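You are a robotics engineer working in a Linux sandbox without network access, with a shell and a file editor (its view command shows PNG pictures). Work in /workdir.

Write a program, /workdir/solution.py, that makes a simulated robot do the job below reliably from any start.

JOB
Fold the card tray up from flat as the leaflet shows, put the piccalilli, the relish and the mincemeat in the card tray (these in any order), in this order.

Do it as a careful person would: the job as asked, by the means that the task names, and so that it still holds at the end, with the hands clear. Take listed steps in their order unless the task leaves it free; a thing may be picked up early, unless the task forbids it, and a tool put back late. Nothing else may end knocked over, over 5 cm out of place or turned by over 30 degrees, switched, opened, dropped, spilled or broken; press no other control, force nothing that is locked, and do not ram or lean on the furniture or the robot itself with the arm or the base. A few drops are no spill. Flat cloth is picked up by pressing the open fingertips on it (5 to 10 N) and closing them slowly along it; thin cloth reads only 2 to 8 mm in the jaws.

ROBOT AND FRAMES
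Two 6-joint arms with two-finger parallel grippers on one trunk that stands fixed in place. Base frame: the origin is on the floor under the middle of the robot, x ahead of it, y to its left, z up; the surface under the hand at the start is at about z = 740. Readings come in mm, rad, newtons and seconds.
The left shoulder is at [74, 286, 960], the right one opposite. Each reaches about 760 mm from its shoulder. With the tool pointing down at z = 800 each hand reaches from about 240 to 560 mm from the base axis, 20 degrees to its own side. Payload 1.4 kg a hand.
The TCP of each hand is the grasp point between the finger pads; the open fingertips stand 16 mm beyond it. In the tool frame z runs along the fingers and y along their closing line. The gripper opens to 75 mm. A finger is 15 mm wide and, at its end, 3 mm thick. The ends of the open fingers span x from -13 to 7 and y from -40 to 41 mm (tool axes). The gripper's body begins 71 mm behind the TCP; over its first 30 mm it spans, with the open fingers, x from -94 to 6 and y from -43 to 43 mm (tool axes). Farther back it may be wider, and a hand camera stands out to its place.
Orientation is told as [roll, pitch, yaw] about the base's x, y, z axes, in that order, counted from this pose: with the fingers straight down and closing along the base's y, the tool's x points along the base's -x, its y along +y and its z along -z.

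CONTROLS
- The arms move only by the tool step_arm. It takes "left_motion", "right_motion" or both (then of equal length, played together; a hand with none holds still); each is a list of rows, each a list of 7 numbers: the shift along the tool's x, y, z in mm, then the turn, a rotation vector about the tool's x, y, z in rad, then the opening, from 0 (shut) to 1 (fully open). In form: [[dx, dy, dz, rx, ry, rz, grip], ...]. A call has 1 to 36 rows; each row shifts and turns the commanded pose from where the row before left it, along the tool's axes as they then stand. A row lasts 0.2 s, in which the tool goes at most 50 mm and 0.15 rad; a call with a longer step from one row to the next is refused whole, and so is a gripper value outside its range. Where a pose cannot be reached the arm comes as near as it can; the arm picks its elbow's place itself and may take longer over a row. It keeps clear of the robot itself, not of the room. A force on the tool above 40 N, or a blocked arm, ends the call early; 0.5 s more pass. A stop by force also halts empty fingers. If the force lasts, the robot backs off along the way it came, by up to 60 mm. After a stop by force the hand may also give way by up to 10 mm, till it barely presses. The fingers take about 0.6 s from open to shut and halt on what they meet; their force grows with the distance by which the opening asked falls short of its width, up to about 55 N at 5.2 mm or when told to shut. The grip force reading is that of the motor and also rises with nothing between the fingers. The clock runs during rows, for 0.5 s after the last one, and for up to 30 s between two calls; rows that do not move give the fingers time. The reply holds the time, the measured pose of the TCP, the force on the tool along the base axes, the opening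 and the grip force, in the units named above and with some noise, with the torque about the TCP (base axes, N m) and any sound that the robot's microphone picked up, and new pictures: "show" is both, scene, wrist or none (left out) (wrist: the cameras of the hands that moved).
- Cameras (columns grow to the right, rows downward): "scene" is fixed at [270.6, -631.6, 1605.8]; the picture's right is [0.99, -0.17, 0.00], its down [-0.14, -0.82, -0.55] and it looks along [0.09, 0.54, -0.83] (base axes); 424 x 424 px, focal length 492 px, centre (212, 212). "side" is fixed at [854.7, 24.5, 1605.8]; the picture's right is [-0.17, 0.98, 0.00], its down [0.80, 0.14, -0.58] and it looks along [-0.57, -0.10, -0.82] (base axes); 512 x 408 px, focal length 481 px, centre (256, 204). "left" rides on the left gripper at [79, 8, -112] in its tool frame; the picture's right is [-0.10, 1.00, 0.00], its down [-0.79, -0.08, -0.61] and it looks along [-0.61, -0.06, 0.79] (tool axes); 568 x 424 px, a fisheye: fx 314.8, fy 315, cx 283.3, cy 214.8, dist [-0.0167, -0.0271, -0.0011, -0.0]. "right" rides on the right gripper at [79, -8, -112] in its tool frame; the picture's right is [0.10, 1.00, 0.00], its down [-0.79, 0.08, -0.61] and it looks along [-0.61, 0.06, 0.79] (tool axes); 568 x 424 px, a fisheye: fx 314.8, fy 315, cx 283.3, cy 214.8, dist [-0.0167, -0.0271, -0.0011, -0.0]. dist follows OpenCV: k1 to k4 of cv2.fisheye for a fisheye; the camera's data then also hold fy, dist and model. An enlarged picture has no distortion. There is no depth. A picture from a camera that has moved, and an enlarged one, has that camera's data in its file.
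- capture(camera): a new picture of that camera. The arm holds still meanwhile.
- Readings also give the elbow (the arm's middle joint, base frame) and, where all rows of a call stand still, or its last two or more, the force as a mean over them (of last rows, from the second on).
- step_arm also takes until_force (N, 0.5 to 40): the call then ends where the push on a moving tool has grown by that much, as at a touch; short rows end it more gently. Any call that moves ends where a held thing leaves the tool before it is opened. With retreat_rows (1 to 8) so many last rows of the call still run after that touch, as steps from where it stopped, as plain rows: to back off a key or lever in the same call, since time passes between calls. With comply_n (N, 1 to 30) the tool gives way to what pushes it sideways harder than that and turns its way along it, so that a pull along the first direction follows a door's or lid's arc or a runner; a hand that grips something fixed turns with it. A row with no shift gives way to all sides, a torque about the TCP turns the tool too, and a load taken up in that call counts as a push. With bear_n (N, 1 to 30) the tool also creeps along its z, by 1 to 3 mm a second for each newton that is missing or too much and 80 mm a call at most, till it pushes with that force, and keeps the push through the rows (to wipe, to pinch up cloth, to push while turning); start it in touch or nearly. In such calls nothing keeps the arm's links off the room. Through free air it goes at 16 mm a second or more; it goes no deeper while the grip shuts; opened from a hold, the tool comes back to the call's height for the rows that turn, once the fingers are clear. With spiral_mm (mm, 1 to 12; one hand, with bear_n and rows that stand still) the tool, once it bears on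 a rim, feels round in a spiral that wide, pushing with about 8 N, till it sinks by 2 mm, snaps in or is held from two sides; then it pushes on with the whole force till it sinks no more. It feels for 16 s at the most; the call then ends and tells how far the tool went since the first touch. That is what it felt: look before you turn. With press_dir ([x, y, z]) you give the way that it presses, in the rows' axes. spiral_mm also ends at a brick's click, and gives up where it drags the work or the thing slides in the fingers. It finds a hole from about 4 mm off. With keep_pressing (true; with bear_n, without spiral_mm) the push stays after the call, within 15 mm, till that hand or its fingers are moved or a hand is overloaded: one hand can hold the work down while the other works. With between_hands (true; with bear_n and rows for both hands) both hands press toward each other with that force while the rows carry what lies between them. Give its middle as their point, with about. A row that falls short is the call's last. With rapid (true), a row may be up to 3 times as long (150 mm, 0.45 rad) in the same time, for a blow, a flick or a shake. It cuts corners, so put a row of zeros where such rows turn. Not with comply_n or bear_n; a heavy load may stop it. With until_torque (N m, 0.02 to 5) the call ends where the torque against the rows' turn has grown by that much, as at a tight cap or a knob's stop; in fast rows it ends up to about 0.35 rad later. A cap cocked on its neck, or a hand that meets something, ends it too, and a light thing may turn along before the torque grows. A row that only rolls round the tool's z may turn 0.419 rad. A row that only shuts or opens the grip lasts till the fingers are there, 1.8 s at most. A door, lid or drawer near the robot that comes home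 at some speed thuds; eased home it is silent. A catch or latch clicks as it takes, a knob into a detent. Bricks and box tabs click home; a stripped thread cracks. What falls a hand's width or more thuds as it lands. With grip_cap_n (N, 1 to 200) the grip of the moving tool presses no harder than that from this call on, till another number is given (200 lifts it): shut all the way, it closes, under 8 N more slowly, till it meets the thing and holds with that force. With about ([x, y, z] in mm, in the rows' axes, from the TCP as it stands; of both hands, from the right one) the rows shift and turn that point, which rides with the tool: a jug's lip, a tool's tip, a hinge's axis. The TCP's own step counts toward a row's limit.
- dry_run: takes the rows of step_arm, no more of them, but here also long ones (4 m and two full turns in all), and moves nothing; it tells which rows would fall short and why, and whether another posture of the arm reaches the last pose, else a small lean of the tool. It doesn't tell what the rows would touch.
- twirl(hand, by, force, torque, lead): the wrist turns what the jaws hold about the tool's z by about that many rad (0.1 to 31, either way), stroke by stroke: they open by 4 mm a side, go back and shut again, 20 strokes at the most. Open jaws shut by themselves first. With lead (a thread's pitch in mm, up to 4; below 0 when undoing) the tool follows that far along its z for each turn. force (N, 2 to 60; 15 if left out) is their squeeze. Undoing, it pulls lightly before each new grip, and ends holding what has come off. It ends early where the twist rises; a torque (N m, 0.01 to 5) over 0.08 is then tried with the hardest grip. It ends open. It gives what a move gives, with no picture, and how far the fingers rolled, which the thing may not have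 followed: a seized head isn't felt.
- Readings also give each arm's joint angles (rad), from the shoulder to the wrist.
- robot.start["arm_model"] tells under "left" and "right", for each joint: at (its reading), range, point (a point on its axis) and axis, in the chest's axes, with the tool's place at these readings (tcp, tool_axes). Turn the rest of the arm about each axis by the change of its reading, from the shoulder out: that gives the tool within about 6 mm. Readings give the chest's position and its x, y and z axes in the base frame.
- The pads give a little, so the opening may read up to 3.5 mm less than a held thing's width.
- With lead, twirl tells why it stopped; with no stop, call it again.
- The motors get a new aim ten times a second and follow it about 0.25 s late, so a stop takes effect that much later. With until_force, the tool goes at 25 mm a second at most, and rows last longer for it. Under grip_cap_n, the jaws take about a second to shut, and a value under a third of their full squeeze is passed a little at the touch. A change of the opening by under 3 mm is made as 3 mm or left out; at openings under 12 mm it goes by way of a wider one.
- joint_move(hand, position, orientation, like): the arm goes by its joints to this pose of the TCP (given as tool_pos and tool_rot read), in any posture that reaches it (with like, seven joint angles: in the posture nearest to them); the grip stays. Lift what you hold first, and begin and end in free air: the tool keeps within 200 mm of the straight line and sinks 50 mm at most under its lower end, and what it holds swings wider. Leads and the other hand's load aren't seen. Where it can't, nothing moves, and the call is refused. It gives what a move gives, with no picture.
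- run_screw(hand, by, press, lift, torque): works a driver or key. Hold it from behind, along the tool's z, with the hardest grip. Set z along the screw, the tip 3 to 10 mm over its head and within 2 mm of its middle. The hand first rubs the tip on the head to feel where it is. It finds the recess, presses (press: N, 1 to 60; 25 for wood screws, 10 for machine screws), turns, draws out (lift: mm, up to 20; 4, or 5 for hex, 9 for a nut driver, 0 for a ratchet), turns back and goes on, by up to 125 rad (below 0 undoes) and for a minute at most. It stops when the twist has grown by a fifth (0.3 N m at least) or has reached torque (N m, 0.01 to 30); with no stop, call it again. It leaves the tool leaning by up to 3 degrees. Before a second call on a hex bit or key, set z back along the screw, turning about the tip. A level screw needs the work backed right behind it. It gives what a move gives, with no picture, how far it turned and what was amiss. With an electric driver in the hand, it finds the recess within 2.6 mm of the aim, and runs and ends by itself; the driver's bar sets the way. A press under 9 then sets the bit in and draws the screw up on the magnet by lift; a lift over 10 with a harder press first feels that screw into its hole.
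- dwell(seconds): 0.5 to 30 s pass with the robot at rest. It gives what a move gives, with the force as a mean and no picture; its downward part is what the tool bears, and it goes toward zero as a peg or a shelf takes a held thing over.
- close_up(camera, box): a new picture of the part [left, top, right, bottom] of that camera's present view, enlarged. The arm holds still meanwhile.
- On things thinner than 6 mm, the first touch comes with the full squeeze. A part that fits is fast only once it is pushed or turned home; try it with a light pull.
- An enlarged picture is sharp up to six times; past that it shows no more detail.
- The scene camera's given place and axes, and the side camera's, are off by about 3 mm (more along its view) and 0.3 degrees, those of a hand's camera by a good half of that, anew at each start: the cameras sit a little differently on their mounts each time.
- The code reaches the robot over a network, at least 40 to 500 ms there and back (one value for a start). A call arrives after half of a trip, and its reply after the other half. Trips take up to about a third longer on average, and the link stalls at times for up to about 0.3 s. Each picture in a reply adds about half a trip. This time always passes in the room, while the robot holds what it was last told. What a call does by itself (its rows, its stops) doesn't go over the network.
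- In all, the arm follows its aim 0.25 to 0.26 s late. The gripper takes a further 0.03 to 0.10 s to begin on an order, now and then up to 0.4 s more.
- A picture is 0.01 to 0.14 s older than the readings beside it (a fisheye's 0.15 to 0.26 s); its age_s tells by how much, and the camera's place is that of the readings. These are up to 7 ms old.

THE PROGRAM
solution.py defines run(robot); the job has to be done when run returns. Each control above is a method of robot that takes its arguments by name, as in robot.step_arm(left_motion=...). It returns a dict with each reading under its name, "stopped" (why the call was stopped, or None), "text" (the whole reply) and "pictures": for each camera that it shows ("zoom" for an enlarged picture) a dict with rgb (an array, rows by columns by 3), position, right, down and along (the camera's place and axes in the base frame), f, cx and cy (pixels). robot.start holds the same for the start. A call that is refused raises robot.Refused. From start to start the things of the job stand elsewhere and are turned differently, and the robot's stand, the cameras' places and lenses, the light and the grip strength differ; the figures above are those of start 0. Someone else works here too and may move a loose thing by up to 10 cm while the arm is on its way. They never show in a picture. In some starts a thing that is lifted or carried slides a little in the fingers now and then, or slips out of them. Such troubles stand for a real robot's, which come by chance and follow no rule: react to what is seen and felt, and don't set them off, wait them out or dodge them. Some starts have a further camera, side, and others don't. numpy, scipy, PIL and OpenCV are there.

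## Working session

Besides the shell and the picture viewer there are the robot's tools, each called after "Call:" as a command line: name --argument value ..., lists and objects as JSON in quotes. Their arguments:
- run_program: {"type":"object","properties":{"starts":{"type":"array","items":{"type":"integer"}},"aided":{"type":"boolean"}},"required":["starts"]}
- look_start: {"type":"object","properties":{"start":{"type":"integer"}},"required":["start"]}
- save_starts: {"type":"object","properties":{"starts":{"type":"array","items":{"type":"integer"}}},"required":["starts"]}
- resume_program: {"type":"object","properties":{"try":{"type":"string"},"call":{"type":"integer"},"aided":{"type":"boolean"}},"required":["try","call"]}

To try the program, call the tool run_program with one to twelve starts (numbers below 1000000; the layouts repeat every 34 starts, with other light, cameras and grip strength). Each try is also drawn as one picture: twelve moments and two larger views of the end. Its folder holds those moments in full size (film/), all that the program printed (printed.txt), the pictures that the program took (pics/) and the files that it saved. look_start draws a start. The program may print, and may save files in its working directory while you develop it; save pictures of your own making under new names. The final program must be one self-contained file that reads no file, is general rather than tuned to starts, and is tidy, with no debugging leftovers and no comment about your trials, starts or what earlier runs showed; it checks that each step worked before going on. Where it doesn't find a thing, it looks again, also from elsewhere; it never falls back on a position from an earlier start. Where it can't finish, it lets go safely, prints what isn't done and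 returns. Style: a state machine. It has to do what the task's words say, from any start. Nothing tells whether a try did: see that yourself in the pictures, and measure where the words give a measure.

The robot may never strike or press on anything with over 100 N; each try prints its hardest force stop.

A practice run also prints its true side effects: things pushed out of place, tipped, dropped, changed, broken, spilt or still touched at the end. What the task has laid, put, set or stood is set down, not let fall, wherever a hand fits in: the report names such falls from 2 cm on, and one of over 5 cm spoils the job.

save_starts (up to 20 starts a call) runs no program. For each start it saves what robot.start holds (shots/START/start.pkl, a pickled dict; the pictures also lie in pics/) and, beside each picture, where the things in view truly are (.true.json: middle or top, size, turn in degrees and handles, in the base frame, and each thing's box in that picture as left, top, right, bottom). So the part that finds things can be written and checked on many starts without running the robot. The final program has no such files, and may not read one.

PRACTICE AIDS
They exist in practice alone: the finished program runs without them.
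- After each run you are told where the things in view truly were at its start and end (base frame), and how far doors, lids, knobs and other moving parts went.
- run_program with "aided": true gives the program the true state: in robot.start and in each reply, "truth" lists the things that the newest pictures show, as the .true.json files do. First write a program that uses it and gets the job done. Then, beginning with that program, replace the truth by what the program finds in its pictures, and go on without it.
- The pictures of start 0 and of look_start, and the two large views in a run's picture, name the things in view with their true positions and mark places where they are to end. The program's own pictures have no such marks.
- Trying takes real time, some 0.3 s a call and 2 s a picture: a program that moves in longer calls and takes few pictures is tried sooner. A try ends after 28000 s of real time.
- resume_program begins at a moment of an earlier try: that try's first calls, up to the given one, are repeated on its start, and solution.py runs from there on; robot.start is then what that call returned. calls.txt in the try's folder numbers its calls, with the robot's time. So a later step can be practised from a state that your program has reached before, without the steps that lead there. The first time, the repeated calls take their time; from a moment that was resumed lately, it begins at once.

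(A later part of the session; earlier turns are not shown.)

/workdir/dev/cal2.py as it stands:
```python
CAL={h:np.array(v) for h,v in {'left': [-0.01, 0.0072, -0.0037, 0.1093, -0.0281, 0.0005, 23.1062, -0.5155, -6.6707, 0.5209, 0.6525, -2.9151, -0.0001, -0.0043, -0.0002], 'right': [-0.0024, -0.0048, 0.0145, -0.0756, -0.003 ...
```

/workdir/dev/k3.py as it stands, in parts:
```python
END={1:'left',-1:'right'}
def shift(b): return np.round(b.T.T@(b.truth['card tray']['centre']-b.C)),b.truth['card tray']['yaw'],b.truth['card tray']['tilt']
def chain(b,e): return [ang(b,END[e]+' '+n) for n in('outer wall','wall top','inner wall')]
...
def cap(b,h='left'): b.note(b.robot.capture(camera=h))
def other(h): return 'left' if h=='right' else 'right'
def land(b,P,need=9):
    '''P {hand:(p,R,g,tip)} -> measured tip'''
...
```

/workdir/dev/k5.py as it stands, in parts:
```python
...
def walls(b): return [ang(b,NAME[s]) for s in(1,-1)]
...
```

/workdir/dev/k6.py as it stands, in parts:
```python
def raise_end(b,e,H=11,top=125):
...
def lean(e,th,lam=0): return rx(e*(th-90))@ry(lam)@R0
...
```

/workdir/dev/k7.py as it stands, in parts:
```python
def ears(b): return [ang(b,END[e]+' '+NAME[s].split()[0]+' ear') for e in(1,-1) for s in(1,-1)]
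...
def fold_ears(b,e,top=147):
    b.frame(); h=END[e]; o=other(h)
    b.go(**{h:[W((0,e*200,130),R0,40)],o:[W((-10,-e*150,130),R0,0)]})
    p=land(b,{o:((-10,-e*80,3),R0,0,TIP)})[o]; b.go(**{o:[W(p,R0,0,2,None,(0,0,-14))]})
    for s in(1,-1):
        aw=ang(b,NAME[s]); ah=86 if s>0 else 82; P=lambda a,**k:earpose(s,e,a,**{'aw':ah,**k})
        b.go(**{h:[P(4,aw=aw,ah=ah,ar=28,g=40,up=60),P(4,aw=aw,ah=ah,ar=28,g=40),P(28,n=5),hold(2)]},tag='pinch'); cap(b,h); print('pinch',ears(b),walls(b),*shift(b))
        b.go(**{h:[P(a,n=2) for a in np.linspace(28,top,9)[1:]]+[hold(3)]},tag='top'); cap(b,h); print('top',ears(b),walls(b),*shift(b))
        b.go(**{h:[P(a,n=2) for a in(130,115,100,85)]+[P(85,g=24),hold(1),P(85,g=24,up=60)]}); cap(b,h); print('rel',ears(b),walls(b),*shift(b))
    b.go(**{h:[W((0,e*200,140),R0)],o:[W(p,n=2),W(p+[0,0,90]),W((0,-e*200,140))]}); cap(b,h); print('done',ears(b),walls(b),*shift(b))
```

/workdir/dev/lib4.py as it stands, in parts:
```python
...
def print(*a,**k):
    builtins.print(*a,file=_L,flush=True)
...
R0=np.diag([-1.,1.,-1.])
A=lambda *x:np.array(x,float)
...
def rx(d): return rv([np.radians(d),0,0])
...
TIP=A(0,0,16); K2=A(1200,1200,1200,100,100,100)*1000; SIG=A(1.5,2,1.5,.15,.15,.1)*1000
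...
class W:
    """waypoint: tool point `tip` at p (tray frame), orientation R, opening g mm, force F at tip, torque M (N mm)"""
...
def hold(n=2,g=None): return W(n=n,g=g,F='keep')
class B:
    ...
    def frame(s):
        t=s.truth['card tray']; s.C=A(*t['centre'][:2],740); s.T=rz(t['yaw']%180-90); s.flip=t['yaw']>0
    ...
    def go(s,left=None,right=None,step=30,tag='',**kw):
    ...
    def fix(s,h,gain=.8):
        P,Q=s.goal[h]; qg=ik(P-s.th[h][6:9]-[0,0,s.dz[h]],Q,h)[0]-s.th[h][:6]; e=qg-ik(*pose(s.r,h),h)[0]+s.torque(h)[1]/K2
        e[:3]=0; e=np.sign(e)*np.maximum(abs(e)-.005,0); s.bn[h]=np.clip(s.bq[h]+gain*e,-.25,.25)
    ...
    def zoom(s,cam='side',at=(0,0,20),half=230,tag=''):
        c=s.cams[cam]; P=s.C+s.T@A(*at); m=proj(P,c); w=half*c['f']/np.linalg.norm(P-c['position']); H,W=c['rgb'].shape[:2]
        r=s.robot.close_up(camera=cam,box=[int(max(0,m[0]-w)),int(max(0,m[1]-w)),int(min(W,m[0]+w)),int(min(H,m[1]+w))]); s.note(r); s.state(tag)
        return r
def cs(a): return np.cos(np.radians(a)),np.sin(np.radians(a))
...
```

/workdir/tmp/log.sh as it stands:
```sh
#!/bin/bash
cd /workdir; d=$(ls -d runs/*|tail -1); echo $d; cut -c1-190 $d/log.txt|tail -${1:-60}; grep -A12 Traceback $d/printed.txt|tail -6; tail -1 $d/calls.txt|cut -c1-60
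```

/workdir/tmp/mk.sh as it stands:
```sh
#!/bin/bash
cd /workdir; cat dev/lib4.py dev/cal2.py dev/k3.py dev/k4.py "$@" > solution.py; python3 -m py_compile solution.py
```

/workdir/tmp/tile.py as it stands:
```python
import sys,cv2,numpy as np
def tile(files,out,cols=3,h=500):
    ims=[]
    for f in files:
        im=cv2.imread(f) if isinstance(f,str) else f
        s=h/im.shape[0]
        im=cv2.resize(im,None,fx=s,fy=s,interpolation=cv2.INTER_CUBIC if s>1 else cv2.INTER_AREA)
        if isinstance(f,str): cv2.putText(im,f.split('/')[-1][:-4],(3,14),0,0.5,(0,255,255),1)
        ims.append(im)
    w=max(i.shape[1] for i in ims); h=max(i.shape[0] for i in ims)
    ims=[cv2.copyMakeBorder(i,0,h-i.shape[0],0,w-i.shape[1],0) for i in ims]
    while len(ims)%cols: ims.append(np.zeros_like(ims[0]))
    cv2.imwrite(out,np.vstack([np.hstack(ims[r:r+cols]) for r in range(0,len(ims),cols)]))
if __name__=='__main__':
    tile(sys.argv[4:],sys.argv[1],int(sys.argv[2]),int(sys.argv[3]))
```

```bash
cd /workdir
sed -i 's/((-10,-e\*80,3),R0,0,TIP)/((-10,-e*143,3),R0,0,TIP)/; s/top=147/top=155/' dev/k7.py
cat > dev/k8.py <<'E'
def st(b,e,t,h='left'): cap(b,h); print(t,chain(b,e),ears(b),walls(b),*shift(b))
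def lift_outer(b,e):
    b.frame(); h=END[e]; o=other(h); c=chain(b,e); th0=max(sum(c),58); RH=rx(18*e)@R0
    def hp(a,th,g=0,ov=28,n=3,F=None):
        p=A(113.3,1.5)+54.8*A(*cs(a))+(46.1-ov)*A(*cs(th)); return W((0,e*p[0],p[1]),lean(e,th),g,n,None,F)
    b.go(**{h:[W((0,e*230,130),R0,36)],o:[W((-10,-e*80,130),RH,0)]})
    p=land(b,{o:((-10,-e*45,3),RH,0,TIP)})[o]; b.go(**{o:[W(p,RH,0,2,None,(0,0,-20))],h:[hp(0,th0,36,-30),hp(0,th0,36),hp(0,th0,n=4),hold(2)]},tag='pinch'); st(b,e,'pinch')
    for L in((10,20,32,45),(60,75,90,100)):
        b.go(**{h:[hp(a,min(th0+a,108),F=(0,-e*2.5*cs(a)[1],2.5*cs(a)[0])) for a in L]+[hold(2)]},tag='lift'); st(b,e,'lift')
    b.go(**{h:[hp(80,100),hp(55,85),hp(55,85,36),hold(1),hp(55,85,36,-25)]}); st(b,e,'rel')
    return p,RH
def roll_end(b,e):
    h=END[e]; o=other(h)
    def ip(u,z,L,w,F=None,n=3): return W((0,e*u,z),rx(-e*L)@R0,w,n,A(0,-e*w/2,16),None if F is None else (0,e*F[0],F[1]))
    b.go(**{h:[ip(185,125,30,50),ip(185,76,30,50),ip(150,80,30,50,(-1.5,0)),ip(115,85,30,50,(-2,0)),ip(95,80,30,50,(-2,-1)),hold(1)]},tag='push'); st(b,e,'push')
    b.go(**{h:[ip(82,66,32,46,(-1,-2.5)),ip(79,53,32,44,(0,-3)),hold(1)]},tag='over'); st(b,e,'over'); b.zoom(at=(0,e*110,30),half=120)
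    b.go(**{h:[ip(83,38,20,36,(0,-2)),hold(1)]},tag='down'); st(b,e,'down')
    b.go(**{h:[ip(92,26,8,24,(0,-1)),hold(1)]},tag='down'); st(b,e,'down')
    b.go(**{h:[ip(100,20,0,14),hold(1)]},tag='sq'); st(b,e,'sq')
    r=b.go(**{h:[W((0,e*110,18),R0,0,4),hold(3)]},tag='sq'); st(b,e,'sq'); b.zoom(at=(0,e*110,30),half=120)
    b.go(**{h:[W((0,e*110,18),R0,30,4),hold(1),W((0,e*110,90),R0,30,4)]}); st(b,e,'rel')
E
cat > dev/e36.py <<'E'
def run(robot):
    b=B(robot,CAL,(3.1,3.4)); b.frame()
    raise_end(b,-1); fold_ears(b,1); fold_ears(b,-1); lift_outer(b,1); roll_end(b,1)
E
tmp/mk.sh dev/k5.py dev/k6.py dev/k7.py dev/k8.py dev/e36.py
```

```text
(no output)
```

Call:
resume_program --try "057_start2" --call 57 --aided true

```text
start 2: the program crashed; ended at 160 s after 13 calls; force stops 0; side effects: fete tray left side is still touched; picture: runs/059_start2/film.png
truly, at the start (base frame, mm): card tray middle [433.0, -54.0, 741.0], turned 94.0 degrees; piccalilli middle [446.0, 307.0, 775.0], turned -116.0 degrees; card tray inside top [429.0, -54.0, 743.0], turned 94.0 degrees; relish middle [494.0, -391.0, 775.0], turned -99.0 degrees; mincemeat middle [315.0, -364.0, 775.0], turned -59.0 degrees; card tray right back ear middle [345.0, 75.0, 741.0], turned to -0.0 degrees (shut 90.0, open 0.0); card tray back wall middle [353.0, -60.0, 741.0], turned to -0.0 degrees (shut 90.0, open 0.0); card tray right outer wall middle [424.0, 83.0, 741.0], turned to 0.0 degrees (shut 90.0, open 0.0); card tray right wall top middle [422.0, 110.0, 741.0], turned to -0.0 degrees (shut 90.0, open 0.0); card tray right inner wall middle [420.0, 137.0, 741.0], turned to -0.0 degrees (shut 90.0, open 0.0); card tray left back ear middle [363.0, -194.0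, 741.0], turned to 0.0 degrees (shut 90.0, open 0.0); card tray left inner wall middle [446.0, -245.0, 741.0], turned to -0.0 degrees (shut 90.0, open 0.0); card tray right front ear middle [503.0, 85.0, 741.0], turned to 0.0 degrees (shut 90.0, open 0.0); card tray left wall top middle [445.0, -219.0, 741.0], turned to -0.0 degrees (shut 90.0, open 0.0); card tray left outer wall middle [443.0, -191.0, 741.0], turned to 0.0 degrees (shut 90.0, open 0.0); card tray front wall middle [514.0, -49.0, 741.0], turned to -0.0 degrees (shut 90.0, open 0.0)
truly, at the end (base frame, mm): card tray middle [374.0, -46.0, 741.0], turned 72.0 degrees; piccalilli middle [446.0, 307.0, 775.0], turned -116.0 degrees; card tray inside top [370.0, -45.0, 743.0], turned 72.0 degrees; relish middle [494.0, -391.0, 775.0], turned -99.0 degrees; mincemeat middle [315.0, -364.0, 775.0], turned -59.0 degrees; card tray left outer wall middle [331.0, -177.0, 741.0], turned to -0.0 degrees (shut 90.0, open 0.0); card tray left wall top middle [323.0, -203.0, 742.0], turned to 1.8 degrees (shut 90.0, open 0.0); card tray left inner wall middle [317.0, -221.0, 759.0], turned to 44.8 degrees (shut 90.0, open 0.0); card tray left back ear middle [272.0, -154.0, 763.0], turned to -0.2 degrees (shut 90.0, open 0.0); card tray left front ear middle [392.0, -193.0, 763.0], turned to -1.1 degrees (shut 90.0, open 0.0); card tray right inner wall middle [429.0, 123.0, 763.0], turned to 61.6 degrees (shut 90.0, open 0.0); card tray right wall top middle [425.0, 111.0, 742.0], turned to 2.3 degrees (shut 90.0, open 0.0); card tray right front ear middle [475.0, 62.0, 763.0], turned to -1.1 degrees (shut 90.0, open 0.0); card tray right back ear middle [355.0, 101.0, 763.0], turned to -0.2 degrees (shut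 90.0, open 0.0); card tray back wall middle [313.0, -26.0, 765.0], turned to 72.6 degrees (shut 90.0, open 0.0); card tray right outer wall middle [416.0, 85.0, 742.0], turned to 0.3 degrees (shut 90.0, open 0.0)
truly, parts that move: card tray right back ear turns from 90 (shut) to 0 (open) degrees: -0 at the start, -0.2 to -0 on the way, -0.2 at the end; card tray back wall turns from 90 (shut) to 0 (open) degrees: -0 at the start, -0 to 72.7 on the way, 72.6 at the end; card tray right outer wall turns from 90 (shut) to 0 (open) degrees: 0 at the start, 0 to 0.3 on the way, 0.3 at the end; card tray right wall top turns from 90 (shut) to 0 (open) degrees: -0 at the start, -0 to 2.3 on the way, 2.3 at the end; card tray right inner wall turns from 90 (shut) to 0 (open) degrees: -0 at the start, -0 to 61.7 on the way, 61.6 at the end; card tray left back ear turns from 90 (shut) to 0 (open) degrees: 0 at the start, -0.3 to 0 on the way, -0.2 at the end; card tray left inner wall turns from 90 (shut) to 0 (open) degrees: -0 at the start, -0.3 to 86.7 on the way, 44.8 at the end; card tray right front ear turns from 90 (shut) to 0 (open) degrees: 0 at the start, -1.1 to 0 on the way, -1.1 at the end
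Traceback (most recent call last):
  File "solution.py", line 301, in run
    raise_end(b,-1); fold_ears(b,1); fold_ears(b,-1); lift_outer(b,1); roll_end(b,1)
                     ~~~~~~~~~^^^^^
  File "solution.py", line 273, in fold_ears
    aw=ang(b,NAME[s]); ah=86 if s>0 else 82; P=lambda a,**k:earpose(s,e,a,**{'aw':ah,**k})
  File "solution.py", line 138, in ang
    return b.truth['card tray '+n]['now']
           ~~~~~~~^^^^^^^^^^^^^^^^
KeyError: 'card tray front wall'
```

```bash
cd /workdir; tmp/log.sh 70 | grep -v "^pinch [lr]"; ls $(ls -d runs/*|tail -1)/pics | grep zoom.png | tr '\n' ' '
```

```text
runs/059_start2
land ('r', array([  -1.3, -222. ,   -1.5]), 9, -20) ('l', array([-4.1, 96.9,  2.8]), 9, -13)
top 2.681552378728213 [1.9, 12.2, 86.7] [   4.4 -162.2   35.7] [-0.7  3.1 -3.4] [2. 2. 1.] 72.0 0
rel [0.9, 1.8, 44.9] [2. 2. 1.] 72.0 0
land ('r', array([  -9.9, -143.8,    1.4]), 9, -18)
                     ~~~~~~~~~^^^^^
  File "solution.py", line 273, in fold_ears
    aw=ang(b,NAME[s]); ah=86 if s>0 else 82; P=lambda a,**k:earpose(s,e,a,**{'aw':ah,**k})
  File "solution.py", line 138, in ang
    return b.truth['card tray '+n]['now']
           ~~~~~~~^^^^^^^^^^^^^^^^
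70 159.6 s step_arm
081_zoom.png 
```

```bash
cd /workdir; sed -i "s/    return b.truth\['card tray '+n\]\['now'\]/    return b.truth.get('card tray '+n,{'now':74.44})['now']/" dev/lib4.py; tmp/mk.sh dev/k5.py dev/k6.py dev/k7.py dev/k8.py dev/e36.py
```

```text
(no output)
```

Call:
resume_program --try "057_start2" --call 57 --aided true

```text
start 2: the program ran to its end; ended at 295 s after 70 calls; force stops 0; side effects: fete tray is still touched; picture: runs/060_start2/film.png
truly, at the start (base frame, mm): card tray middle [433.0, -54.0, 741.0], turned 94.0 degrees; piccalilli middle [446.0, 307.0, 775.0], turned -116.0 degrees; card tray inside top [429.0, -54.0, 743.0], turned 94.0 degrees; relish middle [494.0, -391.0, 775.0], turned -99.0 degrees; mincemeat middle [315.0, -364.0, 775.0], turned -59.0 degrees; card tray right back ear middle [345.0, 75.0, 741.0], turned to -0.0 degrees (shut 90.0, open 0.0); card tray back wall middle [353.0, -60.0, 741.0], turned to -0.0 degrees (shut 90.0, open 0.0); card tray right outer wall middle [424.0, 83.0, 741.0], turned to 0.0 degrees (shut 90.0, open 0.0); card tray right wall top middle [422.0, 110.0, 741.0], turned to -0.0 degrees (shut 90.0, open 0.0); card tray right inner wall middle [420.0, 137.0, 741.0], turned to -0.0 degrees (shut 90.0, open 0.0); card tray left back ear middle [363.0, -194.0, 741.0], turned to 0.0 degrees (shut 90.0, open 0.0); card tray left inner wall middle [446.0, -245.0, 741.0], turned to -0.0 degrees (shut 90.0, open 0.0); card tray right front ear middle [503.0, 85.0, 741.0], turned to 0.0 degrees (shut 90.0, open 0.0); card tray left wall top middle [445.0, -219.0, 741.0], turned to -0.0 degrees (shut 90.0, open 0.0); card tray left outer wall middle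 [443.0, -191.0, 741.0], turned to 0.0 degrees (shut 90.0, open 0.0); card tray front wall middle [514.0, -49.0, 741.0], turned to -0.0 degrees (shut 90.0, open 0.0)
truly, at the end (base frame, mm): card tray middle [374.0, -42.0, 741.0], turned 74.0 degrees; piccalilli middle [446.0, 307.0, 775.0], turned -116.0 degrees; card tray inside top [370.0, -41.0, 743.0], turned 74.0 degrees; relish middle [494.0, -391.0, 775.0], turned -99.0 degrees; mincemeat middle [315.0, -364.0, 775.0], turned -59.0 degrees; card tray right inner wall middle [410.0, 83.0, 803.0], turned to 73.1 degrees (shut 90.0, open 0.0); card tray right wall top middle [414.0, 96.0, 783.0], turned to 6.7 degrees (shut 90.0, open 0.0); card tray left back ear middle [305.0, -139.0, 770.0], turned to 83.4 degrees (shut 90.0, open 0.0); card tray back wall middle [313.0, -24.0, 765.0], turned to 72.9 degrees (shut 90.0, open 0.0); card tray left front ear middle [379.0, -163.0, 769.0], turned to 77.4 degrees (shut 90.0, open 0.0); card tray right back ear middle [367.0, 77.0, 770.0], turned to 84.5 degrees (shut 90.0, open 0.0); card tray right outer wall middle [410.0, 81.0, 761.0], turned to 53.2 degrees (shut 90.0, open 0.0); card tray right front ear middle [443.0, 58.0, 769.0], turned to 78.4 degrees (shut 90.0, open 0.0); card tray front wall middle [434.0, -59.0, 765.0], turned to 75.9 degrees (shut 90.0, open 0.0); card tray left outer wall middle [336.0, -174.0, 742.0], turned to 0.0 degrees (shut 90.0, open 0.0); card tray left wall top middle [328.0, -200.0, 742.0], turned to 1.5 degrees (shut 90.0, open 0.0)
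truly, parts that move: card tray right back ear turns from 90 (shut) to 0 (open) degrees: -0 at the start, -0.2 to 156.2 on the way, 84.5 at the end; card tray back wall turns from 90 (shut) to 0 (open) degrees: -0 at the start, -0 to 83.2 on the way, 72.9 at the end; card tray right outer wall turns from 90 (shut) to 0 (open) degrees: 0 at the start, 0 to 94.3 on the way, 53.2 at the end; card tray right wall top turns from 90 (shut) to 0 (open) degrees: -0 at the start, -4.5 to 8.7 on the way, 6.7 at the end; card tray right inner wall turns from 90 (shut) to 0 (open) degrees: -0 at the start, -0 to 124.9 on the way, 73.1 at the end; card tray left back ear turns from 90 (shut) to 0 (open) degrees: 0 at the start, -0.2 to 154.1 on the way, 83.4 at the end; card tray left inner wall turns from 90 (shut) to 0 (open) degrees: -0 at the start, -0.2 to 87.3 on the way, 45.2 at the end; card tray right front ear turns from 90 (shut) to 0 (open) degrees: 0 at the start, -1.1 to 143.2 on the way, 78.4 at the end
```

```bash
cd /workdir; tmp/log.sh 70 | grep -v "^pinch [lr]"; ls $(ls -d runs/*|tail -1)/pics | grep zoom.png | tr '\n' ' '
```

```text
runs/060_start2
land ('r', array([  -1.4, -221.7,   -1.5]), 9, -21) ('l', array([-4.5, 96.7,  2.7]), 9, -13)
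top 2.9504870818332734 [1.2, 11.7, 87.3] [   2.2 -164.5   35.1] [ 1.8  5.3 -2.8] [1. 1. 1.] 72.0 0
rel [0.9, 1.5, 45.4] [1. 1. 1.] 72.0 0
land ('r', array([ -10.3, -144.1,    1.4]), 9, -19)
pinch [29.0, -0.2, -1.1, -0.2] [86.6, 72.6] [4. 0. 2.] 71.0 0
top l p [28.8 79.9 24.9] e [-14.2   2.5  -1.6] ea [-0.3  2.  -6.8] F [-2.7 -0.3 -1. ] w 2.5 gf 52.6 
top [143.2, -0.2, -1.1, -0.2] [82.5, 72.6] [-4.  4.  2.] 75.0 0
rel [78.4, -0.2, -1.1, -0.2] [75.3, 72.6] [-2.  4.  1.] 74.0 0
pinch [78.4, 31.2, -1.1, -0.2] [75.3, 83.2] [-5.  5.  3.] 75.0 1
top l p [-45.5  73.5  24.5] e [-0.7 -3.9 -2.8] ea [-0.6 -0.3  1. ] F [-3.   4.   0.8] w 2.0 gf 53.3 
top [78.4, 156.2, -1.1, -0.2] [75.3, 82.0] [-3.  5.  1.] 74.0 0
rel [78.4, 84.5, -1.1, -0.2] [75.3, 72.8] [-1.  6.  1.] 74.0 0
done [78.4, 84.5, -1.1, -0.2] [75.2, 72.8] [-1.  6.  2.] 74.0 0
land ('l', array([-10. , 145.2,   2.4]), 9, -14)
pinch [78.4, 84.5, 28.3, -0.2] [86.3, 72.8] [ 2. -0.  2.] 75.0 0
top r p [ 27.4 -84.2  26.5] e [-15.6  -6.8   0. ] ea [-0.5  2.   8.2] F [ 1.5 -0.3  0.3] w 3.0 gf 40.6 
top [78.4, 84.5, 141.0, -0.2] [83.0, 72.8] [-6. -1.  2.] 71.0 0
rel [78.4, 84.5, 77.5, -0.2] [75.9, 72.8] [-4. -0.  1.] 72.0 0
pinch [78.4, 84.5, 77.4, 31.4] [75.9, 82.2] [-5. -0.  3.] 72.0 1
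top r p [-42.5 -74.5  26.2] e [ 2.3  2.9 -1.2] ea [ 0.6 -0.9 -1.1] F [0.1 1.  1.5] w 2.2 gf 53.2 
top [78.4, 84.5, 77.4, 154.1] [75.9, 79.8] [ 1. -2.  2.] 74.0 0
rel [78.3, 84.5, 77.4, 83.4] [75.9, 72.9] [ 1. -2.  2.] 74.0 0
done [78.3, 84.5, 77.4, 83.4] [75.9, 72.9] [ 1. -2.  2.] 74.0 0
land ('r', array([-12.4, -45.1,   2.4]), 9, -14)
pinch [0.5, 1.1, 61.7] [78.3, 84.5, 77.4, 83.4] [75.9, 72.9] [0. 0. 1.] 74.0 0
lift l p [ -6.  148.   57.4] e [-6.   1.6 -0.1] ea [-0.1  1.1 -0.6] F [ 5.2 -3.6  1.4] w 2.0 gf 52.8 
lift [42.9, 3.8, 60.6] [78.3, 84.5, 77.4, 83.4] [75.9, 72.9] [0. 0. 1.] 74.0 0
lift l p [ -6.1 106.1  74.9] e [-6.1  7.9  2.2] ea [ 1.7  1.  -0.7] F [ 6.2 -7.9 -2.1] w 2.0 gf 52.9 
lift [92.4, -0.7, 17.5] [97.5, 96.9, 77.4, 83.4] [73.8, 72.5] [0. 0. 1.] 74.0 0
rel [46.9, -0.3, 39.2] [78.4, 84.5, 77.4, 83.4] [73.8, 72.5] [0. 0. 1.] 74.0 0
push l p [-1.1 94.1 79.9] e [-1.1 -0.9 -0.1] ea [-0.7 -0.3 -0.4] F [-2.6 -1.  -0.4] w 50.0 gf 0.1 
push [73.4, 4.1, 66.4] [83.5, 84.5, 77.4, 83.4] [73.1, 72.5] [0. 0. 1.] 74.0 0
over l p [-3.  82.1 52.2] e [-3.   3.1 -0.8] ea [ 0.7 -0.1 -0.7] F [ 0.6 -0.3 -5.8] w 44.2 gf 1.0 
over [75.7, 8.7, 100.7] [84.3, 91.3, 77.4, 83.4] [73.1, 72.6] [0. 0. 1.] 74.0 0
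  ==  fw=73 bw=73 rfe=83 rbe=77 riw=45 rwt=2 lfe=91 lbe=84 liw=101 low=76 lwt=9 [0. 0. 1.] 74.0 0
down l p [-3.2 77.1 45.3] e [-3.2 -5.9  7.3] ea [-2.7  0.3 -0.5] F [ 0.5 -0.8 -8.5] w 38.0 gf 16.8 
down [91.8, -0.1, 106.8] [95.0, 118.8, 77.4, 83.4] [73.0, 78.0] [0. 0. 1.] 74.0 0
down l p [-4.  82.9 45.5] e [-4.  -9.1 19.5] ea [-4.1  1.1 -0.1] F [  2.1  -5.6 -24.7] w 29.8 gf 29.5 
down [94.2, 0.9, 106.5] [104.1, 123.2, 77.4, 83.4] [73.0, 80.6] [0. 0. 1.] 74.0 0
sq l p [-7.1 88.9 41.8] e [ -7.1 -11.1  21.8] ea [-4.6  1.9 -0.3] F [  2.   -2.3 -30.1] w 28.0 gf 43.9 
sq [93.8, -4.5, 112.8] [102.4, 119.9, 77.4, 83.4] [72.9, 81.0] [0. 0. 1.] 74.0 0
sq l p [ -5.9 105.   39.2] e [-5.9 -5.  21.2] ea [-2.2  1.2 -0.2] F [  0.2  -1.6 -30.5] w 16.5 gf 47.0 
sq [90.3, 6.1, 124.8] [89.8, 90.0, 77.4, 83.4] [74.6, 75.6] [0. 0. 1.] 74.0 0
  ==  fw=76 bw=75 rfe=83 rbe=77 riw=45 rwt=2 lfe=90 lbe=90 liw=125 low=90 lwt=7 [0. 0. 1.] 74.0 0
rel [53.2, 6.7, 73.1] [78.4, 84.5, 77.4, 83.4] [75.9, 72.9] [0. 0. 1.] 74.0 0
127 294.3 s capture
081_zoom.png 151_zoom.png 161_zoom.png 
```

```bash
cd /workdir; d=runs/060_start2/pics; ls $d | grep png | tail -12 | tr '\n' ' '; grep -n "" runs/060_start2/calls.txt | tail -32 | cut -c1-40 | tr '\n' ';'; f=($(ls $d/*_left.png | tail -7)); python3 tmp/tile.py tmp/a.png 3 400 $d/151_zoom.png $d/161_zoom.png ${f[0]} ${f[1]} ${f[3]} ${f[6]}
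```

```text
141_left.png 143_left.png 146_left.png 148_left.png 150_left.png 151_zoom.png 154_left.png 156_left.png 158_left.png 160_left.png 161_zoom.png 164_left.png 96:96 234.8 s step_arm;97:97 235.1 s capture;98:98 240.1 s step_arm;99:99 240.4 s capture;100:100 243.0 s step_arm;101:101 243.3 s capture;102:102 245.2 s step_arm;103:103 248.4 s step_arm;104:104 253.0 s step_arm;105:105 253.3 s capture;106:106 257.2 s step_arm;107:107 257.6 s capture;108:108 261.4 s step_arm;109:109 261.8 s capture;110:110 265.8 s step_arm;111:111 266.1 s capture;112:112 270.5 s step_arm;113:113 270.8 s capture;114:114 273.3 s step_arm;115:115 273.6 s capture;116:116 274.1 s close_up;117:117 275.9 s step_arm;118:118 276.2 s capture;119:119 278.0 s step_arm;120:120 278.3 s capture;121:121 280.1 s step_arm;122:122 280.5 s capture;123:123 289.7 s step_arm;124:124 290.1 s capture;125:125 290.6 s close_up;126:126 294.0 s step_arm;127:127 294.3 s capture;
```

View /workdir/tmp/a.png

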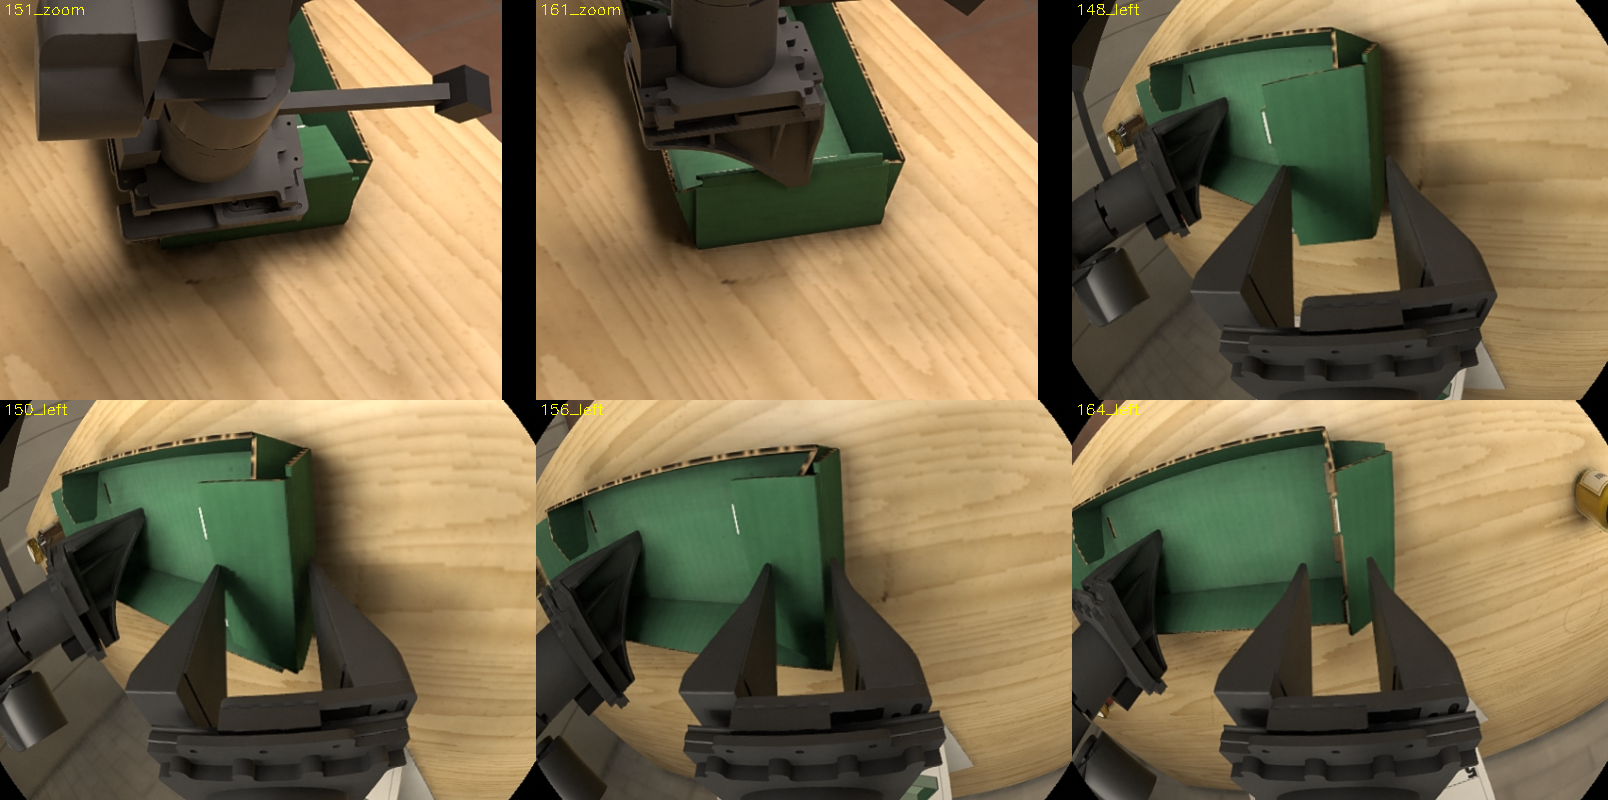

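```bash
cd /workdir
cat > dev/e37.py <<'E'
def st(b,e,t,h='left'): cap(b,h); print(t,chain(b,e),ears(b)[:2] if e>0 else ears(b)[2:],walls(b))
def roll_end(b,e):
    h=END[e]; o=other(h)
    def ip(u,z,L,w,F=None,n=3): return W((0,e*u,z),rx(-e*L)@R0,w,n,A(0,-e*w/2,16),None if F is None else (0,e*F[0],F[1]))
    b.go(**{h:[ip(185,125,30,50),ip(185,76,30,50),ip(150,80,30,50,(-1.5,0)),ip(115,85,30,50,(-2,0)),ip(95,80,30,50,(-2,-1)),ip(85,66,32,46,(-1,-2.5)),ip(84,53,30,43,(0,-3)),hold(1)]},tag='over'); st(b,e,'over')
    for u,z,L,w,F in((87,44,22,37,(2,-5)),(90,38,18,33,(3,-7)),(94,32,14,28,(4,-8)),(99,26,12,22,(4,-8)),(104,22,10,16,(3,-6)),(107,19,8,11,(2,-4))):
        b.fix(h,.7); r=b.go(**{h:[ip(u,z,L,w,F),hold(1)]},tag='down'); st(b,e,'down')
    b.zoom(at=(0,e*110,30),half=120)
    r=b.go(**{h:[W((0,e*110,18),R0,0,4),hold(3)]},tag='sq'); st(b,e,'sq'); b.zoom(at=(0,e*110,30),half=120)
    b.go(**{h:[W((0,e*110,18),R0,30,4),hold(1),W((0,e*110,90),R0,30,4)]}); st(b,e,'rel')
def run(robot):
    b=B(robot,CAL,(3.1,3.4)); b.frame(); roll_end(b,1)
E
tmp/mk.sh dev/k5.py dev/k6.py dev/k7.py dev/k8.py dev/e37.py
```

```text
(no output)
```

Call:
resume_program --try "060_start2" --call 111 --aided true

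```text
start 2: the program ran to its end; ended at 296 s after 23 calls; force stops 0; side effects: fete tray is still touched; picture: runs/061_start2/film.png
truly, at the start (base frame, mm): card tray middle [433.0, -54.0, 741.0], turned 94.0 degrees; piccalilli middle [446.0, 307.0, 775.0], turned -116.0 degrees; card tray inside top [429.0, -54.0, 743.0], turned 94.0 degrees; relish middle [494.0, -391.0, 775.0], turned -99.0 degrees; mincemeat middle [315.0, -364.0, 775.0], turned -59.0 degrees; card tray right back ear middle [345.0, 75.0, 741.0], turned to -0.0 degrees (shut 90.0, open 0.0); card tray back wall middle [353.0, -60.0, 741.0], turned to -0.0 degrees (shut 90.0, open 0.0); card tray right outer wall middle [424.0, 83.0, 741.0], turned to 0.0 degrees (shut 90.0, open 0.0); card tray right wall top middle [422.0, 110.0, 741.0], turned to -0.0 degrees (shut 90.0, open 0.0); card tray right inner wall middle [420.0, 137.0, 741.0], turned to -0.0 degrees (shut 90.0, open 0.0); card tray left back ear middle [363.0, -194.0, 741.0], turned to 0.0 degrees (shut 90.0, open 0.0); card tray left inner wall middle [446.0, -245.0, 741.0], turned to -0.0 degrees (shut 90.0, open 0.0); card tray right front ear middle [503.0, 85.0, 741.0], turned to 0.0 degrees (shut 90.0, open 0.0); card tray left wall top middle [445.0, -219.0, 741.0], turned to -0.0 degrees (shut 90.0, open 0.0); card tray left outer wall middle [443.0, -191.0, 741.0], turned to 0.0 degrees (shut 90.0, open 0.0); card tray front wall middle [514.0, -49.0, 741.0], turned to -0.0 degrees (shut 90.0, open 0.0)
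truly, at the end (base frame, mm): card tray middle [374.0, -42.0, 741.0], turned 74.0 degrees; piccalilli middle [446.0, 307.0, 775.0], turned -116.0 degrees; card tray inside top [371.0, -41.0, 743.0], turned 74.0 degrees; relish middle [494.0, -391.0, 775.0], turned -99.0 degrees; mincemeat middle [315.0, -364.0, 775.0], turned -59.0 degrees; card tray right inner wall middle [411.0, 83.0, 803.0], turned to 73.7 degrees (shut 90.0, open 0.0); card tray right wall top middle [415.0, 97.0, 783.0], turned to 7.3 degrees (shut 90.0, open 0.0); card tray left back ear middle [305.0, -139.0, 770.0], turned to 83.4 degrees (shut 90.0, open 0.0); card tray back wall middle [313.0, -24.0, 765.0], turned to 72.9 degrees (shut 90.0, open 0.0); card tray left front ear middle [380.0, -163.0, 769.0], turned to 77.4 degrees (shut 90.0, open 0.0); card tray right back ear middle [367.0, 77.0, 770.0], turned to 84.5 degrees (shut 90.0, open 0.0); card tray right front ear middle [444.0, 58.0, 769.0], turned to 78.4 degrees (shut 90.0, open 0.0); card tray right outer wall middle [410.0, 81.0, 761.0], turned to 52.5 degrees (shut 90.0, open 0.0); card tray front wall middle [434.0, -59.0, 765.0], turned to 76.1 degrees (shut 90.0, open 0.0); card tray left outer wall middle [336.0, -174.0, 742.0], turned to 0.0 degrees (shut 90.0, open 0.0); card tray left wall top middle [329.0, -200.0, 742.0], turned to 1.5 degrees (shut 90.0, open 0.0)
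truly, parts that move: card tray right back ear turns from 90 (shut) to 0 (open) degrees: -0 at the start, -0.2 to 156.2 on the way, 84.5 at the end; card tray back wall turns from 90 (shut) to 0 (open) degrees: -0 at the start, -0 to 84.4 on the way, 72.9 at the end; card tray right outer wall turns from 90 (shut) to 0 (open) degrees: 0 at the start, 0 to 93.2 on the way, 52.5 at the end; card tray right wall top turns from 90 (shut) to 0 (open) degrees: -0 at the start, -11.4 to 19.1 on the way, 7.3 at the end; card tray right inner wall turns from 90 (shut) to 0 (open) degrees: -0 at the start, -0 to 126.8 on the way, 73.7 at the end; card tray left back ear turns from 90 (shut) to 0 (open) degrees: 0 at the start, -0.2 to 154.1 on the way, 83.4 at the end; card tray left inner wall turns from 90 (shut) to 0 (open) degrees: -0 at the start, -0.2 to 87.3 on the way, 45.2 at the end; card tray right front ear turns from 90 (shut) to 0 (open) degrees: 0 at the start, -1.1 to 143.2 on the way, 78.4 at the end
```

```bash
cd /workdir; tmp/log.sh 70 | grep -v "^pinch [lr]"; ls $(ls -d runs/*|tail -1)/pics | grep .png | tr '\n' ' '
```

```text
runs/061_start2
over l p [-2.4 86.4 53.2] e [-2.4  2.4  0.2] ea [ 0.1  0.  -0.6] F [ 0.3 -0.4 -3.3] w 42.8 gf 1.2 
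over [72.6, 8.6, 101.1] [83.2, 87.8] [73.1, 72.5]
down l p [-0.3 84.3 49.5] e [-0.3 -2.7  5.5] ea [-1.8  0.1 -0.3] F [-2.   0.7 -9.3] w 38.5 gf 10.5 
down [82.3, 3.8, 104.5] [86.7, 104.0] [73.0, 74.4]
down l p [ 0.3 83.2 47.6] e [ 0.3 -6.8  9.6] ea [-2.8  0.  -0.1] F [ -2.2   1.4 -16.1] w 36.5 gf 18.7 
down [87.2, 0.8, 107.2] [88.5, 112.3] [73.0, 77.0]
down l p [-2.6 83.9 46.9] e [ -2.6 -10.1  14.9] ea [-3.7  1.1  0.3] F [  2.1   4.  -22.7] w 31.2 gf 15.9 
down [91.4, -1.0, 109.3] [93.3, 119.4] [73.0, 80.4]
down l p [-3.4 86.6 44.3] e [ -3.4 -12.4  18.3] ea [-4.1  1.1  0.3] F [  0.8   3.5 -29.4] w 29.8 gf 45.5 
down [93.1, -10.9, 119.0] [100.0, 119.5] [72.9, 82.0]
down l p [-7.1 90.5 41.5] e [ -7.1 -13.5  19.5] ea [-4.1  2.   0.3] F [  5.9   5.2 -30.6] w 28.5 gf 52.8 
down [92.3, -11.4, 122.1] [96.9, 115.4] [73.0, 83.1]
down l p [-6.1 94.7 39.7] e [ -6.1 -12.3  20.7] ea [-3.4  1.5  0.3] F [  6.5   5.  -31.8] w 27.5 gf 52.9 
down [91.1, -11.0, 125.7] [92.6, 109.9] [73.3, 84.4]
  ==  fw=84 bw=73 rfe=83 rbe=77 rwt=2 lfe=108 lbe=91 liw=127 low=90 lwt=-11 [0. 0. 1.] 74.0 0
sq l p [ -4.1 103.3  38.1] e [-4.1 -6.7 20.1] ea [-2.8  1.3 -0.4] F [  0.6  -0.9 -25.5] w 18.8 gf 45.5 
sq [90.0, 17.5, 121.0] [89.5, 89.7] [75.1, 76.1]
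  ==  fw=76 bw=75 rfe=83 rbe=77 rwt=2 lfe=90 lbe=90 liw=120 low=90 lwt=19 [0. 0. 1.] 74.0 0
rel [52.5, 7.3, 73.7] [78.4, 84.5] [76.1, 72.9]
134 296.1 s capture
147_left.png 149_scene.png 150_side.png 152_left.png 154_left.png 156_left.png 158_left.png 161_left.png 163_left.png 165_left.png 166_zoom.png 168_left.png 169_zoom.png 171_left.png 
```

```bash
cd /workdir
cat > dev/k9.py <<'E'
def st(b,e,t,h='left'): cap(b,h); print(t,chain(b,e),ears(b)[:2] if e>0 else ears(b)[2:],walls(b),shift(b)[0])
def lift_outer(b,e,zt=52):
    b.frame(); h=END[e]; o=other(h); c=chain(b,e); th0=max(sum(c),58); RH=rx(18*e)@R0
    def hp(a,th,g=0,ov=30,n=3,F=None):
        p=A(113.3,1.5)+54.8*A(*cs(a))+(46.1-ov)*A(*cs(th)); return W((0,e*p[0],p[1]),lean(e,th),g,n,None,F)
    def tp(a,th,g=0,n=3,N=0,up=0):
        p=A(113.3,1.5)+48*A(*cs(a))+(2.5+up)*A(*cs(th)); return W((0,e*p[0],p[1]),lean(e,th),g,n,None,(0,e*N*cs(a)[1],-N*cs(a)[0]) if N else None)
    b.go(**{h:[W((0,e*230,130),R0,36)],o:[W((-10,-e*80,130),RH,0)]})
    p=land(b,{o:((-10,-e*45,3),RH,0,TIP)})[o]; b.go(**{o:[W(p,RH,0,2,None,(0,0,-20))],h:[hp(0,th0,36,-30),hp(0,th0,36),hp(0,th0,n=4),hold(2)]})
    b.go(**{h:[hp(a,th,F=(0,-e*2.5*cs(a)[1],2.5*cs(a)[0])) for a,th in((10,th0+10),(25,85),(45,95),(65,95),(80,92),(88,88))]+[hold(2)]},tag='lift'); st(b,e,'lift')
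    F=(0,-e*1.5,0)
    b.go(**{h:[hp(88,88,9,F=F,n=1),hold(2),W((0,e*114.5,zt),lean(e,88),9,5,None,F),hold(2)]},tag='slide'); st(b,e,'slide')
    b.go(**{h:[hold(1,0),hold(2)]},tag='deep'); st(b,e,'deep')
    for L in(((75,95),(60,100)),((45,105),(30,108),(18,110))):
        b.go(**{h:[tp(a,th,N=5) for a,th in L]+[hold(2)]},tag='crease'); st(b,e,'crease')
    b.zoom(at=(0,e*130,30),half=120)
    b.go(**{h:[tp(40,110),tp(60,110,N=-2),tp(50,105),tp(50,105,40),hold(1),tp(50,105,40,up=70)]}); st(b,e,'rel')
def roll_end(b,e):
    h=END[e]; o=other(h)
    def ip(u,z,L,w,F=None,n=3): return W((0,e*u,z),rx(-e*L)@R0,w,n,A(0,-e*w/2,16),None if F is None else (0,e*F[0],F[1]))
    b.go(**{h:[ip(190,125,30,50),ip(190,62,30,50),ip(150,70,30,50,(-1.5,0)),ip(115,76,30,50,(-2,0)),ip(95,72,30,50,(-2,-1)),hold(1)]},tag='push'); st(b,e,'push')
    b.go(**{h:[ip(84,62,32,46,(-1,-2.5)),ip(82,51,30,43,(0,-3)),hold(1)]},tag='over'); st(b,e,'over')
    for u,z,L,w,F in((84,40,20,37,(1,-3)),(90,30,12,29,(1,-3)),(97,23,6,20,(1,-2)),(103,19,2,13,(0,-2))):
        r=b.go(**{h:[ip(u,z,L,w,F),hold(1)]},tag='down'); st(b,e,'down')
    r=b.go(**{h:[W((0,e*110,18),R0,0,4),hold(3)]},tag='sq'); st(b,e,'sq'); b.zoom(at=(0,e*110,30),half=120)
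    b.go(**{h:[W((0,e*110,18),R0,30,4),hold(1),W((0,e*110,90),R0,30,4)]}); st(b,e,'rel')
E
cat > dev/e38.py <<'E'
def run(robot):
    b=B(robot,CAL,(3.1,3.4)); b.frame(); lift_outer(b,1); roll_end(b,1)
E
tmp/mk.sh dev/k5.py dev/k6.py dev/k7.py dev/k9.py dev/e38.py
```

```text
(no output)
```

Call:
resume_program --try "060_start2" --call 101 --aided true

```text
start 2: the program ran to its end; ended at 303 s after 36 calls; force stops 0; side effects: fete tray is still touched; picture: runs/062_start2/film.png
truly, at the start (base frame, mm): card tray middle [433.0, -54.0, 741.0], turned 94.0 degrees; piccalilli middle [446.0, 307.0, 775.0], turned -116.0 degrees; card tray inside top [429.0, -54.0, 743.0], turned 94.0 degrees; relish middle [494.0, -391.0, 775.0], turned -99.0 degrees; mincemeat middle [315.0, -364.0, 775.0], turned -59.0 degrees; card tray right back ear middle [345.0, 75.0, 741.0], turned to -0.0 degrees (shut 90.0, open 0.0); card tray back wall middle [353.0, -60.0, 741.0], turned to -0.0 degrees (shut 90.0, open 0.0); card tray right outer wall middle [424.0, 83.0, 741.0], turned to 0.0 degrees (shut 90.0, open 0.0); card tray right wall top middle [422.0, 110.0, 741.0], turned to -0.0 degrees (shut 90.0, open 0.0); card tray right inner wall middle [420.0, 137.0, 741.0], turned to -0.0 degrees (shut 90.0, open 0.0); card tray left back ear middle [363.0, -194.0, 741.0], turned to 0.0 degrees (shut 90.0, open 0.0); card tray left inner wall middle [446.0, -245.0, 741.0], turned to -0.0 degrees (shut 90.0, open 0.0); card tray right front ear middle [503.0, 85.0, 741.0], turned to 0.0 degrees (shut 90.0, open 0.0); card tray left wall top middle [445.0, -219.0, 741.0], turned to -0.0 degrees (shut 90.0, open 0.0); card tray left outer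 wall middle [443.0, -191.0, 741.0], turned to 0.0 degrees (shut 90.0, open 0.0); card tray front wall middle [514.0, -49.0, 741.0], turned to -0.0 degrees (shut 90.0, open 0.0)
truly, at the end (base frame, mm): card tray middle [374.0, -42.0, 741.0], turned 74.0 degrees; piccalilli middle [446.0, 307.0, 775.0], turned -116.0 degrees; card tray inside top [371.0, -41.0, 743.0], turned 74.0 degrees; relish middle [494.0, -391.0, 775.0], turned -99.0 degrees; mincemeat middle [315.0, -364.0, 775.0], turned -59.0 degrees; card tray right inner wall middle [411.0, 85.0, 803.0], turned to 68.1 degrees (shut 90.0, open 0.0); card tray left back ear middle [305.0, -139.0, 770.0], turned to 83.4 degrees (shut 90.0, open 0.0); card tray right wall top middle [415.0, 97.0, 782.0], turned to 8.9 degrees (shut 90.0, open 0.0); card tray back wall middle [313.0, -24.0, 765.0], turned to 72.9 degrees (shut 90.0, open 0.0); card tray left front ear middle [379.0, -163.0, 769.0], turned to 77.4 degrees (shut 90.0, open 0.0); card tray right back ear middle [367.0, 77.0, 770.0], turned to 84.5 degrees (shut 90.0, open 0.0); card tray right front ear middle [443.0, 58.0, 769.0], turned to 78.4 degrees (shut 90.0, open 0.0); card tray left outer wall middle [336.0, -174.0, 742.0], turned to 0.0 degrees (shut 90.0, open 0.0); card tray right outer wall middle [410.0, 81.0, 760.0], turned to 51.5 degrees (shut 90.0, open 0.0); card tray front wall middle [434.0, -59.0, 765.0], turned to 76.1 degrees (shut 90.0, open 0.0); card tray left wall top middle [328.0, -200.0, 742.0], turned to 1.5 degrees (shut 90.0, open 0.0)
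truly, parts that move: card tray right back ear turns from 90 (shut) to 0 (open) degrees: -0 at the start, -0.2 to 156.2 on the way, 84.5 at the end; card tray back wall turns from 90 (shut) to 0 (open) degrees: -0 at the start, -0 to 83.2 on the way, 72.9 at the end; card tray right outer wall turns from 90 (shut) to 0 (open) degrees: 0 at the start, 0 to 92.9 on the way, 51.5 at the end; card tray right wall top turns from 90 (shut) to 0 (open) degrees: -0 at the start, -3.9 to 23.1 on the way, 8.9 at the end; card tray right inner wall turns from 90 (shut) to 0 (open) degrees: -0 at the start, -0 to 123.1 on the way, 68.1 at the end; card tray left back ear turns from 90 (shut) to 0 (open) degrees: 0 at the start, -0.2 to 154.1 on the way, 83.4 at the end; card tray left inner wall turns from 90 (shut) to 0 (open) degrees: -0 at the start, -0.2 to 87.3 on the way, 45.2 at the end; card tray right front ear turns from 90 (shut) to 0 (open) degrees: 0 at the start, -1.1 to 143.2 on the way, 78.4 at the end
```

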